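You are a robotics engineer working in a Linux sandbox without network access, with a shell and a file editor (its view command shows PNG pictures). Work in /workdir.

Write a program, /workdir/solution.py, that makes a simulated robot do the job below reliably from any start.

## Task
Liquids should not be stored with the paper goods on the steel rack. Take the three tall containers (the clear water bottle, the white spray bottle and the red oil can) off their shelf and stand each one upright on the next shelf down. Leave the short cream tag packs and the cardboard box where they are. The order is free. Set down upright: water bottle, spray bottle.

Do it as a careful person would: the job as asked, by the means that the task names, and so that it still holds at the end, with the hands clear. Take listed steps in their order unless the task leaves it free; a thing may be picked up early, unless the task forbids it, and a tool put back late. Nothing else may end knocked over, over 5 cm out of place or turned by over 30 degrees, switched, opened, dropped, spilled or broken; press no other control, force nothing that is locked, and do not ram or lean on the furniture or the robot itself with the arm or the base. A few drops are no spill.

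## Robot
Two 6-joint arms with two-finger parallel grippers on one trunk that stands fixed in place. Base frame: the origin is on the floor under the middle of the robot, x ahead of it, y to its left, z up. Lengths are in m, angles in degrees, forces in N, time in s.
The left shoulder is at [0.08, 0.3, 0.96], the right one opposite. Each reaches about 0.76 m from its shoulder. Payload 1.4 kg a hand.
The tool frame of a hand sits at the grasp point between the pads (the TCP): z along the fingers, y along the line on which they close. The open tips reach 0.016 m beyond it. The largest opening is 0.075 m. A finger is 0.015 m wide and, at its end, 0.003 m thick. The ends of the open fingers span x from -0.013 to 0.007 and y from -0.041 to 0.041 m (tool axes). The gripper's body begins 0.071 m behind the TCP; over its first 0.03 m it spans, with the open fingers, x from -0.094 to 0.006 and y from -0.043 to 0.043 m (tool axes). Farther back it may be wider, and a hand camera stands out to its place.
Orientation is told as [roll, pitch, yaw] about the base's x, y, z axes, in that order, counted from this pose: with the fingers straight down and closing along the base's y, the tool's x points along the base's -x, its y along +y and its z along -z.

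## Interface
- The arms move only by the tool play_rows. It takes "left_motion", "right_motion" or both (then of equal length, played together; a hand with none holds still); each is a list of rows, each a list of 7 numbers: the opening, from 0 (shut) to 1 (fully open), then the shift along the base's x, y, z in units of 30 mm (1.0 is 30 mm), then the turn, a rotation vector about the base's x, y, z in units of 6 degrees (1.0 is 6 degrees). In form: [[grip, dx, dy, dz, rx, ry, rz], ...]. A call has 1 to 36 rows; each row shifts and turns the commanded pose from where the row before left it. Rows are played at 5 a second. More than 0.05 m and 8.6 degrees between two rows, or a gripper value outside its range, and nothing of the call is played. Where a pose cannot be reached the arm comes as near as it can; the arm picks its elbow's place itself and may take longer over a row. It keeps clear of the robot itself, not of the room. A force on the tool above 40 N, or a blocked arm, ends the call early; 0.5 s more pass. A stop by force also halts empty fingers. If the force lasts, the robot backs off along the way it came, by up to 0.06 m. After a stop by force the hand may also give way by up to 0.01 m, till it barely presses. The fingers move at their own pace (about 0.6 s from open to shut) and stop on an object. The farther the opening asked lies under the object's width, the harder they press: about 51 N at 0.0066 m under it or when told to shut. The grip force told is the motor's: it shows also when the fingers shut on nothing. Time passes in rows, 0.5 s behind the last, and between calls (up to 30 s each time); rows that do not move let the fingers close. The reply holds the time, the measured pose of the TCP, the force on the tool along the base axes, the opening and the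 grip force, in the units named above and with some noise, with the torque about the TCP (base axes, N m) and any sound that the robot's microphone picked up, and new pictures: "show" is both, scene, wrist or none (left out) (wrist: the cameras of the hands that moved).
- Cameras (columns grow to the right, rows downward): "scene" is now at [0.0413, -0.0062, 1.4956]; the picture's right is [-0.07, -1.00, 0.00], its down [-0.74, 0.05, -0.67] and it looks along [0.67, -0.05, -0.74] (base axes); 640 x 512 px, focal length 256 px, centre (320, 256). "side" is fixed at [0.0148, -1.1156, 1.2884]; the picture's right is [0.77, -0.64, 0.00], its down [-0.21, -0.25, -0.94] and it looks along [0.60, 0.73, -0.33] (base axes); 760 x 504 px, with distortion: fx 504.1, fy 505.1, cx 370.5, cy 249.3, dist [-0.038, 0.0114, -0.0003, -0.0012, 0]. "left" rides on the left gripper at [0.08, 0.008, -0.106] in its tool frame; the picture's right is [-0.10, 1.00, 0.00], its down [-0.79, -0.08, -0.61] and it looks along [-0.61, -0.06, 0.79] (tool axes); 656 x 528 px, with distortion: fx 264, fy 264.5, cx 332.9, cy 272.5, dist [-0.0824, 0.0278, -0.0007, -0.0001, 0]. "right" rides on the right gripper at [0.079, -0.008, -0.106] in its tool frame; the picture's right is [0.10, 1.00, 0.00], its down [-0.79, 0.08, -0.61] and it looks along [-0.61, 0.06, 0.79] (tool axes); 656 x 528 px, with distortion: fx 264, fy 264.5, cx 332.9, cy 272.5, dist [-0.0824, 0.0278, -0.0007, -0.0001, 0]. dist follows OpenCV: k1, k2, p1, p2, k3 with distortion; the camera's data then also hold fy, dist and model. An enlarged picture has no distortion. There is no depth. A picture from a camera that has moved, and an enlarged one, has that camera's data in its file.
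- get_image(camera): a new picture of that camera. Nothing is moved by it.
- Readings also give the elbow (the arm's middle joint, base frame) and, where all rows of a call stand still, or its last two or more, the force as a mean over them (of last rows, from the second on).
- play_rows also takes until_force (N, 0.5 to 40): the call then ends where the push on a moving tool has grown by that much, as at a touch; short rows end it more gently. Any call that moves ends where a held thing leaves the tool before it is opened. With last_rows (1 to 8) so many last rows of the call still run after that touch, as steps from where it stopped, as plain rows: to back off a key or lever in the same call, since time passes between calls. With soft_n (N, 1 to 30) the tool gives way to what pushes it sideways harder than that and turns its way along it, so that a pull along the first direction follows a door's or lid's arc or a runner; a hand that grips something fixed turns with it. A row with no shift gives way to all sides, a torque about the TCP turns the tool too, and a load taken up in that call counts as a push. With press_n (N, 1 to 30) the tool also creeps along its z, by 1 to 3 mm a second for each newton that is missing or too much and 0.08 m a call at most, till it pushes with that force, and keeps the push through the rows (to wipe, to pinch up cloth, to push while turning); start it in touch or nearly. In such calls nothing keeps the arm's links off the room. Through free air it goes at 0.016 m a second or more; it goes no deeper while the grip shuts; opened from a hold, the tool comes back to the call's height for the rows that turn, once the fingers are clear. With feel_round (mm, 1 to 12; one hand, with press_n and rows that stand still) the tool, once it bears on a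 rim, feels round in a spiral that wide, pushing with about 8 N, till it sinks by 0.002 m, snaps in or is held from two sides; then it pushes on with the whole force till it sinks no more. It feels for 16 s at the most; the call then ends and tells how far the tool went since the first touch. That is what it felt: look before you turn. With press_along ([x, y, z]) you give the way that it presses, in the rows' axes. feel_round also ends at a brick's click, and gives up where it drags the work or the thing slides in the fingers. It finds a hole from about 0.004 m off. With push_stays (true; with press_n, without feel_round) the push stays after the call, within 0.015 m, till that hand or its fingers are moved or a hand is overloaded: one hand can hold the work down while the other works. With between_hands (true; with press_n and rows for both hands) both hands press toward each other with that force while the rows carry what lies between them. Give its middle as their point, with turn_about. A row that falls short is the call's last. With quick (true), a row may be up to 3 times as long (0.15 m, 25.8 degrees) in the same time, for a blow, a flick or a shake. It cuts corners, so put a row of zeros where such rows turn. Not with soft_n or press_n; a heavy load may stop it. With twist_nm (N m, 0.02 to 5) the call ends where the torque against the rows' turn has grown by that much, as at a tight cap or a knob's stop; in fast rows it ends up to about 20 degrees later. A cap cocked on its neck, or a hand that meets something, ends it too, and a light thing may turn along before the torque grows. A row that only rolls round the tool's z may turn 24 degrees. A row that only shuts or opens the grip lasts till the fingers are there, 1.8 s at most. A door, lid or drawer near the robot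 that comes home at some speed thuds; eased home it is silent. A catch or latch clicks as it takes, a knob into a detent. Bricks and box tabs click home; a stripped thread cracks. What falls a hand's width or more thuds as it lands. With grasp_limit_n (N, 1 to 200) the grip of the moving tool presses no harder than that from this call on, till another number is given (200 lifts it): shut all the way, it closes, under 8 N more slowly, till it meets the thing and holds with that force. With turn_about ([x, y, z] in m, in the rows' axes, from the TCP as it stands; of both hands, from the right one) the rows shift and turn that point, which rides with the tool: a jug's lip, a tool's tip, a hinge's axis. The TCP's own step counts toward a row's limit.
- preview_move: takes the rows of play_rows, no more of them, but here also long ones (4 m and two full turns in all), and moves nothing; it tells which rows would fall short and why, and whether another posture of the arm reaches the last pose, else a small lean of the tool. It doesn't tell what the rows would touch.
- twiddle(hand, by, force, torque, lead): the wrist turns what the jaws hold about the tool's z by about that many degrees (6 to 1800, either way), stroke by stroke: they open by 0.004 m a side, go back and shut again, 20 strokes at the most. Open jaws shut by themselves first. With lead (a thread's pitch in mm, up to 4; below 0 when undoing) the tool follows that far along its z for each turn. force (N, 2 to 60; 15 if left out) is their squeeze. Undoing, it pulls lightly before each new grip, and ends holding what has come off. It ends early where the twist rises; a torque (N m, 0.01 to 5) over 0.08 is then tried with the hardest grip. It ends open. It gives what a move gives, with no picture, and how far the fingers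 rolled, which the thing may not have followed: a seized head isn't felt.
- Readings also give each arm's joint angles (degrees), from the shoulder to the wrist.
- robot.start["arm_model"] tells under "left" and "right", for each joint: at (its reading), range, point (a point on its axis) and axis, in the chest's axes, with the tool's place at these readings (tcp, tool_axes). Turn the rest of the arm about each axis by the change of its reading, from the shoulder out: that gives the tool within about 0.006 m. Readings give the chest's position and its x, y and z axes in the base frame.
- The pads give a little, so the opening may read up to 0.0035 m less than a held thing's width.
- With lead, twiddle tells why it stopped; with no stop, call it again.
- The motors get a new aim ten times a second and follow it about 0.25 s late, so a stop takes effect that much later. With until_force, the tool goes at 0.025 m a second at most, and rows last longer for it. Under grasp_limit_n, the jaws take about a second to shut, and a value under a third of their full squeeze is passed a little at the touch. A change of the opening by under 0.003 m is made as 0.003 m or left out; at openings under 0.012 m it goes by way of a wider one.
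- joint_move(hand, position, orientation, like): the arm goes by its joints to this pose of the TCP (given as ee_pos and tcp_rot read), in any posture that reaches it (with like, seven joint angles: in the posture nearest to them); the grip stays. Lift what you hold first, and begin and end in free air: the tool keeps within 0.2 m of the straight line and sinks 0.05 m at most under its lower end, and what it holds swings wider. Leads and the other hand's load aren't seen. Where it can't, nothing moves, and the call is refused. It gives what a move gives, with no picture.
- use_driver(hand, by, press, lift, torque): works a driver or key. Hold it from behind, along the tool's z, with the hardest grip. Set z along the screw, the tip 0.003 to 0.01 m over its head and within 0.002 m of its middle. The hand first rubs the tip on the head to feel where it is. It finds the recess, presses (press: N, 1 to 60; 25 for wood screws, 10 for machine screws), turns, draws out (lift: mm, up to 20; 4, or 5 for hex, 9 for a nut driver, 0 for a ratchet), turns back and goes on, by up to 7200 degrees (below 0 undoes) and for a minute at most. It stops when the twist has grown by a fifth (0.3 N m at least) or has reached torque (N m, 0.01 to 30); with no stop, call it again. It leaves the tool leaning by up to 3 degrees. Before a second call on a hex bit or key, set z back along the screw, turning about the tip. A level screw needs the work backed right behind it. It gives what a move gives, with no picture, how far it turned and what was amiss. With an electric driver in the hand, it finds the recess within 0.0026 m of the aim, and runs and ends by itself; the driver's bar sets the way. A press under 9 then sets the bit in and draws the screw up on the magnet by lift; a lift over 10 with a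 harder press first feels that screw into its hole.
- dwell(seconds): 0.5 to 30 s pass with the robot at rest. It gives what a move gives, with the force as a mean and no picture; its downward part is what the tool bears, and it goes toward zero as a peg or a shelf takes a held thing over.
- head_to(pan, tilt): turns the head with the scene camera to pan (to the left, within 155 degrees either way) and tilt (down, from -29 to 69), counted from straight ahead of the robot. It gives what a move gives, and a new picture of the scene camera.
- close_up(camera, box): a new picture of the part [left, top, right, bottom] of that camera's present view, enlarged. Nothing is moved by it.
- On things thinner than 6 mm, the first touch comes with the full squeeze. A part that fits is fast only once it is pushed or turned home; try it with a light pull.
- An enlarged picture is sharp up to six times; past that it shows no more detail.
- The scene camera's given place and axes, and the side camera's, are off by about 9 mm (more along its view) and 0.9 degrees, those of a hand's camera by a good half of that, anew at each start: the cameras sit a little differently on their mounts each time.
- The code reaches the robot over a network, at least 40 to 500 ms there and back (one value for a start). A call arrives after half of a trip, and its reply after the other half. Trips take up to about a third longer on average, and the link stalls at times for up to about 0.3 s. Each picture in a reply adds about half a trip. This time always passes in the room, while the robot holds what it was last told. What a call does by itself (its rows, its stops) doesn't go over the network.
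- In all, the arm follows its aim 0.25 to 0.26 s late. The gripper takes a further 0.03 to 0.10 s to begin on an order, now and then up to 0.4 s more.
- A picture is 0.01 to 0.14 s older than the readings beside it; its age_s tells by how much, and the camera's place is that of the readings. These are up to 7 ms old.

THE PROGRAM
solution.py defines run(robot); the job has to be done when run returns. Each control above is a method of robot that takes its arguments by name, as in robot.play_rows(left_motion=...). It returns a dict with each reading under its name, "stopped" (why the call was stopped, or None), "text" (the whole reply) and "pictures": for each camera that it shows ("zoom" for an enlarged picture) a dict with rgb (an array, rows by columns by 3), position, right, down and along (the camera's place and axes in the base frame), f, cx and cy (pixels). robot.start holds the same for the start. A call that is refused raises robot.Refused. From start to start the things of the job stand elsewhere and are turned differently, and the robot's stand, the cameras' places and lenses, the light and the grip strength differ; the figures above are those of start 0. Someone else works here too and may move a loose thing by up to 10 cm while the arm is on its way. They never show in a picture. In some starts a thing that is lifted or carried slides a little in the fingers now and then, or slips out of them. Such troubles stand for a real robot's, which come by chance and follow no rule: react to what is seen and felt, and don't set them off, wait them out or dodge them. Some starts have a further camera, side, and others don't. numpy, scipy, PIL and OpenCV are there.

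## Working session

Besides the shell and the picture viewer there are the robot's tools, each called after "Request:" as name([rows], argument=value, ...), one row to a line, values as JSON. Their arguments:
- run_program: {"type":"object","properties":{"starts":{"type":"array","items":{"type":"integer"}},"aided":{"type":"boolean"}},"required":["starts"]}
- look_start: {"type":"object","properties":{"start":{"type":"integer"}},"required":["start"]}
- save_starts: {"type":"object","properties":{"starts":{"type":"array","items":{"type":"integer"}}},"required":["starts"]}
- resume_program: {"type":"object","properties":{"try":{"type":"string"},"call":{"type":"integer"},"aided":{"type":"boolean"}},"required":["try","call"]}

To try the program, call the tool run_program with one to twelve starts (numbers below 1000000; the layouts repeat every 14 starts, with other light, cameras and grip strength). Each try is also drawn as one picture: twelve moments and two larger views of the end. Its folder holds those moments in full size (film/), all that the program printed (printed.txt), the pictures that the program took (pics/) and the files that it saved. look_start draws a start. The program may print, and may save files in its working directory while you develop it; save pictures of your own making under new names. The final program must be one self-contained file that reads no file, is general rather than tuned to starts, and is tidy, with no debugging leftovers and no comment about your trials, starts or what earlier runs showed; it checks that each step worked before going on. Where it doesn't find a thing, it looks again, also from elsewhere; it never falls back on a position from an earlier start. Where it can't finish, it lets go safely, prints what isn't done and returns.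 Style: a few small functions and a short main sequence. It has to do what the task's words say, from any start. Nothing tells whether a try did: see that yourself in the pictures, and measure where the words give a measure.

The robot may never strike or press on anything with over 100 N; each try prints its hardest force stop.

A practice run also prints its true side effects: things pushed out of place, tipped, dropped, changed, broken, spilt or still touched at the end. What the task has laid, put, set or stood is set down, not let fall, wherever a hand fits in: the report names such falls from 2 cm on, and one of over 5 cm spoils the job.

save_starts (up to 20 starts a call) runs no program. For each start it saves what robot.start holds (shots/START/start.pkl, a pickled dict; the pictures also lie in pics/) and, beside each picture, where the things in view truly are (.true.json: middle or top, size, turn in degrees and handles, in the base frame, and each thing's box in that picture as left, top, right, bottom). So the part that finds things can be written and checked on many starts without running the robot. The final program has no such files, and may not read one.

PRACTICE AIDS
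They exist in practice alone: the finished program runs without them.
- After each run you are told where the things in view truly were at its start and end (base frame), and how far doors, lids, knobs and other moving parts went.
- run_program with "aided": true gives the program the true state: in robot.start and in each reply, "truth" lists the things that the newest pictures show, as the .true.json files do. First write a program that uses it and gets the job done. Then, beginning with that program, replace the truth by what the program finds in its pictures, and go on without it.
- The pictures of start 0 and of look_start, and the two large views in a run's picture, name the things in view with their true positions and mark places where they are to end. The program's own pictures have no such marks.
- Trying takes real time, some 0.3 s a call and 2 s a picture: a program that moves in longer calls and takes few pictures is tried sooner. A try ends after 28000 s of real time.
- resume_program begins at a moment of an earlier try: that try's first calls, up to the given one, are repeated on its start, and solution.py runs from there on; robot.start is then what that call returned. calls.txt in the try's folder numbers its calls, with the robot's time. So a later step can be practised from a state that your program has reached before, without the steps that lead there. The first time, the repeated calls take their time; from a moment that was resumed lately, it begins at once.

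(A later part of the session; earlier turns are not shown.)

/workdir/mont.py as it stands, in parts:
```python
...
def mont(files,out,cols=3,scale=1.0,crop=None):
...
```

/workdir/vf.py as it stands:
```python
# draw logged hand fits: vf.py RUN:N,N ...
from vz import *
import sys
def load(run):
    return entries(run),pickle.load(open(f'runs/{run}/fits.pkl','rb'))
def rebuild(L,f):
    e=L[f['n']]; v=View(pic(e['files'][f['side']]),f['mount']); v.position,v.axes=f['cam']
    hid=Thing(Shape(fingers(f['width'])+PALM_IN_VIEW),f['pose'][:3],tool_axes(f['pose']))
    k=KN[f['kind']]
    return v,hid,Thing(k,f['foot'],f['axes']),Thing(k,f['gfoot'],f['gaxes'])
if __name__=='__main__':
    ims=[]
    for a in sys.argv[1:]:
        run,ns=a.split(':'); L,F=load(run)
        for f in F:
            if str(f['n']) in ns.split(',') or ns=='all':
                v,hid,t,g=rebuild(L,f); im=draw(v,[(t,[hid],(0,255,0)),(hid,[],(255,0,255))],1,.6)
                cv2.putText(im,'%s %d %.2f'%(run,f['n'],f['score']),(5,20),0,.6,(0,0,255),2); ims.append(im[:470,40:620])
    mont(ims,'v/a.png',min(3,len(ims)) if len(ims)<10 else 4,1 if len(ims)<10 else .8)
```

```bash
cd /workdir && cat runs/020_start3/dev.txt | cut -c1-170; grep -v zoom runs/020_start34/dev.txt | cut -c1-170
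```

```text
rack 0.70 [ 0.498 -0.132  0.003]
  zoom water bottle 0.72 [0.587 0.154] -2 T [ -6  -4   0] y0 t0
  zoom spray bottle 0.73 [0.688 0.026] -103 T [-11  -5  -0] y1 t0
  zoom oil can      0.80 [ 0.652 -0.143] -11 T [ -6  -7  -0] y-0 t0
PLAN water bottle left (0, 0.102) [ 0.587  0.154  1.05  -1.689 18.     0.   ] cost 0.8 end [  0.611   0.24  -30.   ] 4.4s
    8 realign  sc 0.78 d [ -1   1  31  -2  -2   2] lean 3 err [ -2   2  -1  -0  -0  -0] w74.9 T [ -4  -7  31] y0 t0
    9 realign  sc 0.75 d [  2   3  -2  -1  -1   2] lean 1 err [ -3  -3   1   0  -0   0] w74.9 T [ -1  -2  -2] y0 t0
   10 realign  sc 0.78 d [ -1   3  -2  -0  -1   3] lean 1 err [  2   1  -0   0  -0  -0] w74.9 T [ -5  -1  -2] y0 t0
  close_in True [  2  -2   1   0  -0  -0] bias [  0   3  24   2  -2  -2]
   12 deliver  sc 0.68 d [ 11  -1   1  -0  -2   1] lean 3 err [  8  -2   2   0  -0  -0] w57.8 T [  7 -17   0] y0 t4
   13 set_down sc 0.76 d [ -7  -0 -10   0  -1  -1] lean 4 err [ 10  -1  14  -0  -1   0] w57.8 T [  4  -6  -4] y0 t4
   17 transfer sc 0.79 d [-11  -9  -3   5   1   1] lean 5 err [  0   1  -4   1   1  -1] w74.9 T [ -6  10  -2] y0 t0
  => [0.61  0.248 0.524]
  zoom spray bottle 0.74 [0.688 0.026] -103 T [-11  -5  -0] y1 t0
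  zoom oil can      0.79 [ 0.652 -0.143] -12 T [ -6  -7  -0] y-1 t0
PLAN spray bottle right (0, 0.188) [ 0.688  0.026  1.136 13.483 -6.     0.   ] cost 1.7 end [0.611 0.06  0.   ] 4.4s
   22 realign  sc 0.85 d [-11   9  34   5  -3   1] lean 6 err [ -3   0   1   0  -0   0] w54.0 T [-19  15  35] y2 t0
   23 realign  sc 0.83 d [  3   0  -1   2  -1  -0] lean 2 err [ -1   0   3  -1  -1  -0] w54.0 T [ -6   2  -1] y1 t0
   24 realign  sc 0.74 d [  2  -0  -1   0  -1  -0] lean 1 err [  1   0   1   0  -0   0] w54.0 T [ -6  -3  -1] y1 t0
  close_in True [ -1  -0   3   0  -0   0] bias [ -9   4  27   0  -3   5]
   !! 26 stopped in row 23 (right hand): the arm was blocked; the commanded pose is now the measured one None
   !! 27 stopped in row 5 (right hand): the arm was blocked; the commanded pose is now the measured one None
   !! 28 stopped in row 5 (right hand): the arm was blocked; the commanded pose is now the measured one None
  carry False w30.0 [  0   0   0   0   0   0]
   29 set_down sc 0.81 d [  1   0   0  -0   2  -0] lean 1 err [ -1   0  10   0  -3   0] w30.0 T [ -8  -5   1] y1 t0
  => None
  zoom oil can      0.81 [ 0.652 -0.143] -11 T [ -6  -7  -0] y-0 t0
  zoom spray bottle 0.73 [0.688 0.027] -102 T [-11  -5  -0] y2 t0
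PLAN spray bottle left (0, 0.188) [ 0.688  0.027  1.136  2.125 -6.     0.   ] cost 1.8 end [ 0.611 -0.06   0.   ] 4.0s
   38 realign  sc 0.85 d [ -6   7  23  -3  -1  -1] lean 3 err [  1   4   6  -0  -0  -0] w54.0 T [-13  -7  23] y1 t0
   39 realign  sc 0.85 d [  3   2  -2  -1  -1  -0] lean 1 err [ -2  -2   1   0  -1   0] w54.0 T [ -5  -6  -2] y2 t0
   40 realign  sc 0.80 d [  1  -1  -1  -0  -1   1] lean 1 err [  0  -0   1  -0  -0   0] w54.0 T [ -6  -6  -1] y2 t0
  close_in True [ -1   0   2  -0  -0   0] bias [ -2   9  19  -0  -1  -3]
   42 deliver  sc 0.74 d [  2   0   2   0  -0  -1] lean 1 err [ 11  -3 -11   1   2  -1] w30.2 T [ -2 -13   1] y0 t7
   !! 43 stopped in row 27 (left hand): the held thing left the tool; the commanded pose is now the measured one None
  carry False w0.0 [  0   0   0   0   0   0]
  => None
  zoom oil can      0.80 [ 0.652 -0.143] -11 T [ -5  -7  -0] y-0 t0
PLAN oil can left (-0.078, 0.183) [  0.576  -0.128   1.131 -11.42    2.    -90.   ] cost 3.1 end [ 0.625 -0.02  15.   ] 3.3s
   50 realign  sc 0.81 d [  4  12  34  -4  -3   2] lean 5 err [ -1   3   1  -0   1   0] w43.7 T [  6  -9  35] y2 t0
   51 realign  sc 0.79 d [ -2   6  -1  -1  -1   1] lean 2 err [ -2  -1   4   1  -1  -0] w43.7 T [ -3  -6  -1] y0 t0
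   52 realign  sc 0.81 d [ -2   0   1  -0  -1   1] lean 1 err [ -0  -1   2  -0  -0  -0] w43.7 T [ -5  -7   1] y1 t0
  close_in True [  2   0   2  -0  -0  -0] bias [  2   9  23   2  -3  -4]
   !! 53 MOVED oil can [0.633, -0.131, 1.041] [0.641, -0.132, 1.041] -11.0 -11.0 tilt 3
   54 deliver  sc 0.80 d [ 29   2 -10   5   3   2] lean 6 err [  7  -5 -18   0   3  -1] w6.2 T [  1  -7   1] y1 t7
   55 set_down sc 0.80 d [  4   5  -2  -1   1   2] lean 2 err [  7  -3   4   0   1  -2] w5.8 T [-15 -12  -7] y-0 t2
   59 transfer sc 0.78 d [ 12   0  -8  -1   3   0] lean 4 err [ -1   5 -14  -0   1   2] w43.7 T [ -9 -15 -13] y0 t0
  => [ 0.714 -0.011  0.524]
PLAN None 0.0s
rack 0.74 [ 0.46  -0.18  -0.014]
PLAN spray bottle left (0, 0.188) [ 0.557  0.107  1.136 -9.968 -6.     0.   ] cost 1.3 end [ 0.615 -0.06   0.   ] 4.8s
    8 realign  sc 0.80 d [ -3   4   5  -0   1   2] lean 1 err [ -0   2  -1  -0   0  -0] w54.1 T [-12   1   5] y1 t0
    9 realign  sc 0.74 d [  3   2  -2   0  -0   1] lean 0 err [ -2  -1   2   0  -1   0] w54.1 T [ -2  -3  -1] y-1 t0
   10 realign  sc 0.69 d [  4   0  -1   1  -1   1] lean 1 err [ -0   0   1  -0  -0   0] w54.1 T [ -0  -3  -1] y-1 t0
  close_in True [ -4   1   2  -0  -0   0] bias [  5   3   4   2   0  -0]
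   12 deliver  sc 0.74 d [  0   1  -0   0  -1  -0] lean 2 err [  6   2  -6   1   1  -1] w30.0 T [ -5 -15   3] y-2 t4
   13 set_down sc 0.78 d [ -1  -1  -0   0   0   0] lean 1 err [  5  -5   7  -0   0  -1] w30.0 T [-11 -10   0] y-1 t0
   17 transfer sc 0.84 d [ -8  -1   4  -1   2  -2] lean 2 err [  1   4  -9  -0   0   1] w54.1 T [-25 -12   4] y-1 t0
  => [ 0.605 -0.073  0.524]
PLAN water bottle left (0, 0.102) [ 0.692  0.176  1.05   0.231 18.     0.   ] cost 1.1 end [ 0.615  0.18  15.   ] 4.1s
   22 realign  sc 0.77 d [  1  -2  15   1   1   1] lean 1 err [ -2   1   2  -0   1  -0] w74.9 T [ -3  -1  15] y0 t0
   23 realign  sc 0.75 d [  1   3  -2   0  -0   1] lean 0 err [  0  -2   4   0  -1  -0] w74.9 T [  0   1  -2] y0 t0
   24 realign  sc 0.81 d [ -1   0  -2   0  -1   1] lean 1 err [ -1  -0   1   0  -0   0] w74.9 T [ -1  -1  -2] y0 t0
  close_in True [ -1  -1   3   0  -0   0] bias [  1   0  13   1   0   1]
   26 deliver  sc 0.61 d [  4  -0   1   0  -3   0] lean 2 err [  8   1  -4   1   0   1] w58.1 T [  4 -12  -1] y0 t1
   27 set_down sc 0.77 d [ -1  -1   0   0   0   0] lean 2 err [  8  -0   6  -0  -0  -0] w58.1 T [  2  -2  -1] y0 t0
   31 transfer sc 0.82 d [-14  -1   3  -1   0  -1] lean 1 err [ -5   7 -15   0   2   2] w74.9 T [ -7  -8   4] y0 t0
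  => [0.613 0.171 0.524]
PLAN oil can left (-0.078, 0.183) [  0.553  -0.042   1.131 -11.146   2.     90.   ] cost 3.7 end [  0.577  -0.141 -30.   ] 3.5s
   35 realign  sc 0.76 d [ 12   0   7  -0   1  -0] lean 1 err [ -1   3   0  -0   1   0] w43.9 T [  7  -7   7] y0 t0
   36 realign  sc 0.77 d [ -5   2  -0  -0  -1   1] lean 1 err [ -4  -3   5  -0  -1  -1] w43.9 T [ -4  -2  -0] y1 t0
   37 realign  sc 0.81 d [ -5  -0   1   0  -1  -0] lean 1 err [  1   0   1   0   0  -0] w43.9 T [ -3  -3   1] y0 t0
   38 realign  sc 0.80 d [ -1   1   2  -0  -2   0] lean 2 err [ -0  -0  -1   0  -0  -0] w43.9 T [  3  -4   2] y1 t0
  close_in True [  1  -1  -1   0  -0  -0] bias [  1   1   9   0   0  -0]
   !! 39 MOVED oil can [0.605, -0.053, 1.041] [0.61, -0.054, 1.041] -17.0 -17.0 tilt 2
   40 deliver  sc 0.83 d [  3   1   4  -0  -4  -1] lean 4 err [  6  -2 -11   0   1  -1] w8.6 T [  1 -17   5] y-1 t5
   41 set_down sc 0.82 d [ -0  -2  -0   1  -0   1] lean 3 err [  5  -7  11  -1  -1  -0] w8.6 T [  4 -13   7] y0 t2
   45 transfer sc 0.71 d [  1  -6  -0   1  -1  -0] lean 1 err [  2   6 -16   0   2   2] w44.6 T [  3 -17   6] y-0 t0
  => [ 0.651 -0.2    0.524]
```

```bash
cd /workdir && python - <<'E'
from vf import *
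L,F=load('020_start3')
for n in (25,26,27,28,41,42,43): 
    print(n,L[n]['text'][:1500].replace('\n',' | ') if n in(26,43) else '',{k:v for k,v in L[n].items() if k.startswith(('right' if n<30 else 'left')) and ('pos' in k or 'joint' in k or 'force' in k or 'rot' in k)}, L[n]['T']['spray bottle'])
ims=[cv2.imread(L[n]['files'][sd]) for n,sd in((26,'right'),(28,'right'),(40,'left'),(42,'left'),(43,'left'))]
mont(ims,'v/a.png',3,.8)
E
ls runs/020_start3/film
```

```text
25  {'right_ee_pos': [0.6792, 0.0308, 1.1666], 'right_tcp_rot': [151.0, -79.8, -137.1], 'right_wrist_force': [1.3, 1.0, 1.7], 'right_mean force': [-0.48, -0.06, 1.11], 'right_gripper_force': 50.4, 'right_joint angles': [32.3, 47.3, 0.0, 48.9, -15.6, 108.5, 2.0], "right joints allow a turn about the tool's z of": [110.0, -110.0]} {'name': 'spray bottle', 'centre': [0.7, 0.036, 1.083], 'size': [0.111, 0.058, 0.27], 'yaw': -104.0, 'tilt': 0, 'foot_top_z': [0.948, 1.218]}
26 clock: 82.4 | left_ee_pos: [0.3028, 0.3238, 1.058] | left_tcp_rot: [-0.1, -48.1, 2.3] | left_wrist_force: [-1.1, 0.8, -0.2] | left_wrist_torque: [0.03, 0.03, -0.01] | left_width: 0.0749 | left_gripper_force: 0.1 | left_joint angles: [-7.8, -38.1, 0.0, 122.5, 47.7, 85.7, -3.7] | left_elbow: [-0.0821, 0.2812, 1.1679] | right_ee_pos: [0.3873, 0.0485, 1.1488] | right_tcp_rot: [101.1, -76.7, -19.7] | right_wrist_force: [0.5, 0.7, -5.8] | right_wrist_torque: [0.16, -0.26, -0.04] | right_width: 0.03 | right_gripper_force: 50.0 | right_joint angles: [30.1, 3.9, 0.0, 110.0, -28.0, 39.0, 16.2] | right_elbow: [0.0929, -0.281, 1.223] | right joints allow a turn about the tool's z of: [100.0, -130.0] | chest position: [-0.0, 0.0001, 0.9601] | chest axes: [[1.0, 0.0, -0.0002], [0.0, 1.0, 0.0], [0.0002, 0.0, 1.0]] | head pan, tilt: [0.0, 46.0] | stops so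 far: 1 | stopped in row 23 (right hand): the arm was blocked; the commanded pose is now the measured one {'right_ee_pos': [0.3873, 0.0485, 1.1488], 'right_tcp_rot': [101.1, -76.7, -19.7], 'right_wrist_force': [0.5, 0.7, -5.8], 'right_gripper_force': 50.0, 'right_joint angles': [30.1, 3.9, 0.0, 110.0, -28.0, 39.0, 16.2], "right joints allow a turn about the tool's z of": [100.0, -130.0]} {'name': 'spray bottle', 'centre': [0.39, 0.053, 1.071], 'size': [0.111, 0.058, 0.27], 'yaw': -38.0, 'tilt': 16, 'foot_top_z': [0.925, 1.216]}
27  {'right_ee_pos': [0.3851, 0.0475, 1.1499], 'right_tcp_rot': [105.4, -76.8, -23.8], 'right_wrist_force': [-0.1, 0.4, -6.3], 'right_gripper_force': 50.2, 'right_joint angles': [30.1, 3.4, 0.0, 111.3, -30.2, 39.1, 17.1], "right joints allow a turn about the tool's z of": [90.0, -130.0]} {'name': 'spray bottle', 'centre': [0.388, 0.053, 1.072], 'size': [0.111, 0.058, 0.27], 'yaw': -37.0, 'tilt': 15, 'foot_top_z': [0.926, 1.218]}
28  {'right_ee_pos': [0.3844, 0.047, 1.1465], 'right_tcp_rot': [104.0, -76.4, -22.6], 'right_wrist_force': [0.2, 0.2, -6.2], 'right_gripper_force': 50.4, 'right_joint angles': [30.2, 3.3, 0.0, 111.9, -30.4, 39.3, 17.2], "right joints allow a turn about the tool's z of": [90.0, -130.0]} {'name': 'spray bottle', 'centre': [0.387, 0.052, 1.069], 'size': [0.111, 0.058, 0.27], 'yaw': -38.0, 'tilt': 16, 'foot_top_z': [0.922, 1.215]}
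41  {'left_ee_pos': [0.6851, 0.036, 1.1568], 'left_tcp_rot': [-156.5, -81.7, 158.2], 'left_wrist_force': [-5.1, 3.0, 0.5], 'left_mean force': [-5.92, 3.35, -0.35], 'left_gripper_force': 49.5, 'left_joint angles': [30.4, 43.6, 0.0, 56.6, -19.1, 122.1, -1.5], "left joints allow a turn about the tool's z of": [110.0, -110.0]} {'name': 'spray bottle', 'centre': [0.7, 0.036, 1.083], 'size': [0.111, 0.058, 0.27], 'yaw': -104.0, 'tilt': 0, 'foot_top_z': [0.948, 1.218]}
42  {'left_ee_pos': [0.3706, -0.0261, 1.1798], 'left_tcp_rot': [-156.4, -81.0, 75.6], 'left_wrist_force': [5.2, -2.5, -5.1], 'left_gripper_force': 49.9, 'left_joint angles': [28.8, -3.2, 0.0, 116.4, -36.4, 39.0, 14.0], "left joints allow a turn about the tool's z of": [120.0, -100.0]} {'name': 'spray bottle', 'centre': [0.379, -0.028, 1.107], 'size': [0.111, 0.058, 0.27], 'yaw': 174.0, 'tilt': 7, 'foot_top_z': [0.966, 1.249]}
43 clock: 141.0 | left_ee_pos: [0.617, -0.0688, 0.8276] | left_tcp_rot: [-144.7, -71.1, 143.2] | left_wrist_force: [0.4, 0.6, 0.6] | left_wrist_torque: [-0.02, 0.02, -0.02] | left_width: 0.0 | left_gripper_force: 28.8 | left_joint angles: [43.1, 85.4, 0.0, 64.5, -80.4, 131.3, -2.7] | left_elbow: [0.2671, 0.1069, 0.9807] | right_ee_pos: [0.2865, -0.3172, 1.0608] | right_tcp_rot: [5.3, -47.4, -7.5] | right_wrist_force: [-0.3, 0.5, 0.3] | right_wrist_torque: [-0.02, 0.0, -0.01] | right_width: 0.054 | right_gripper_force: 0.0 | right_joint angles: [-8.6, -41.0, 0.0, 122.4, 51.2, 83.9, -0.8] | right_elbow: [-0.091, -0.2771, 1.159] | left joints allow a turn about the tool's z of: [80.0, -110.0] | chest position: [-0.0001, 0.0001, 0.9601] | chest axes: [[1.0, 0.0, 0.0], [0.0, 1.0, 0.0], [0.0, 0.0, 1.0]] | head pan, tilt: [0.0, 46.0] | stops so far: 3 | stopped in row 27 (left hand): the held thing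 left the tool; the commanded pose is now the measured one {'left_ee_pos': [0.617, -0.0688, 0.8276], 'left_tcp_rot': [-144.7, -71.1, 143.2], 'left_wrist_force': [0.4, 0.6, 0.6], 'left_gripper_force': 28.8, 'left_joint angles': [43.1, 85.4, 0.0, 64.5, -80.4, 131.3, -2.7], "left joints allow a turn about the tool's z of": [80.0, -110.0]} {'name': 'spray bottle', 'centre': [0.772, -0.137, 0.551], 'size': [0.111, 0.058, 0.27], 'yaw': -90.0, 'tilt': 91, 'foot_top_z': [0.521, 0.582]}
00_0s.png
01_10s.png
02_28s.png
03_46s.png
04_55s.png
05_82s.png
06_98s.png
07_120s.png
08_141s.png
09_165s.png
10_187s.png
11_201s.png
```

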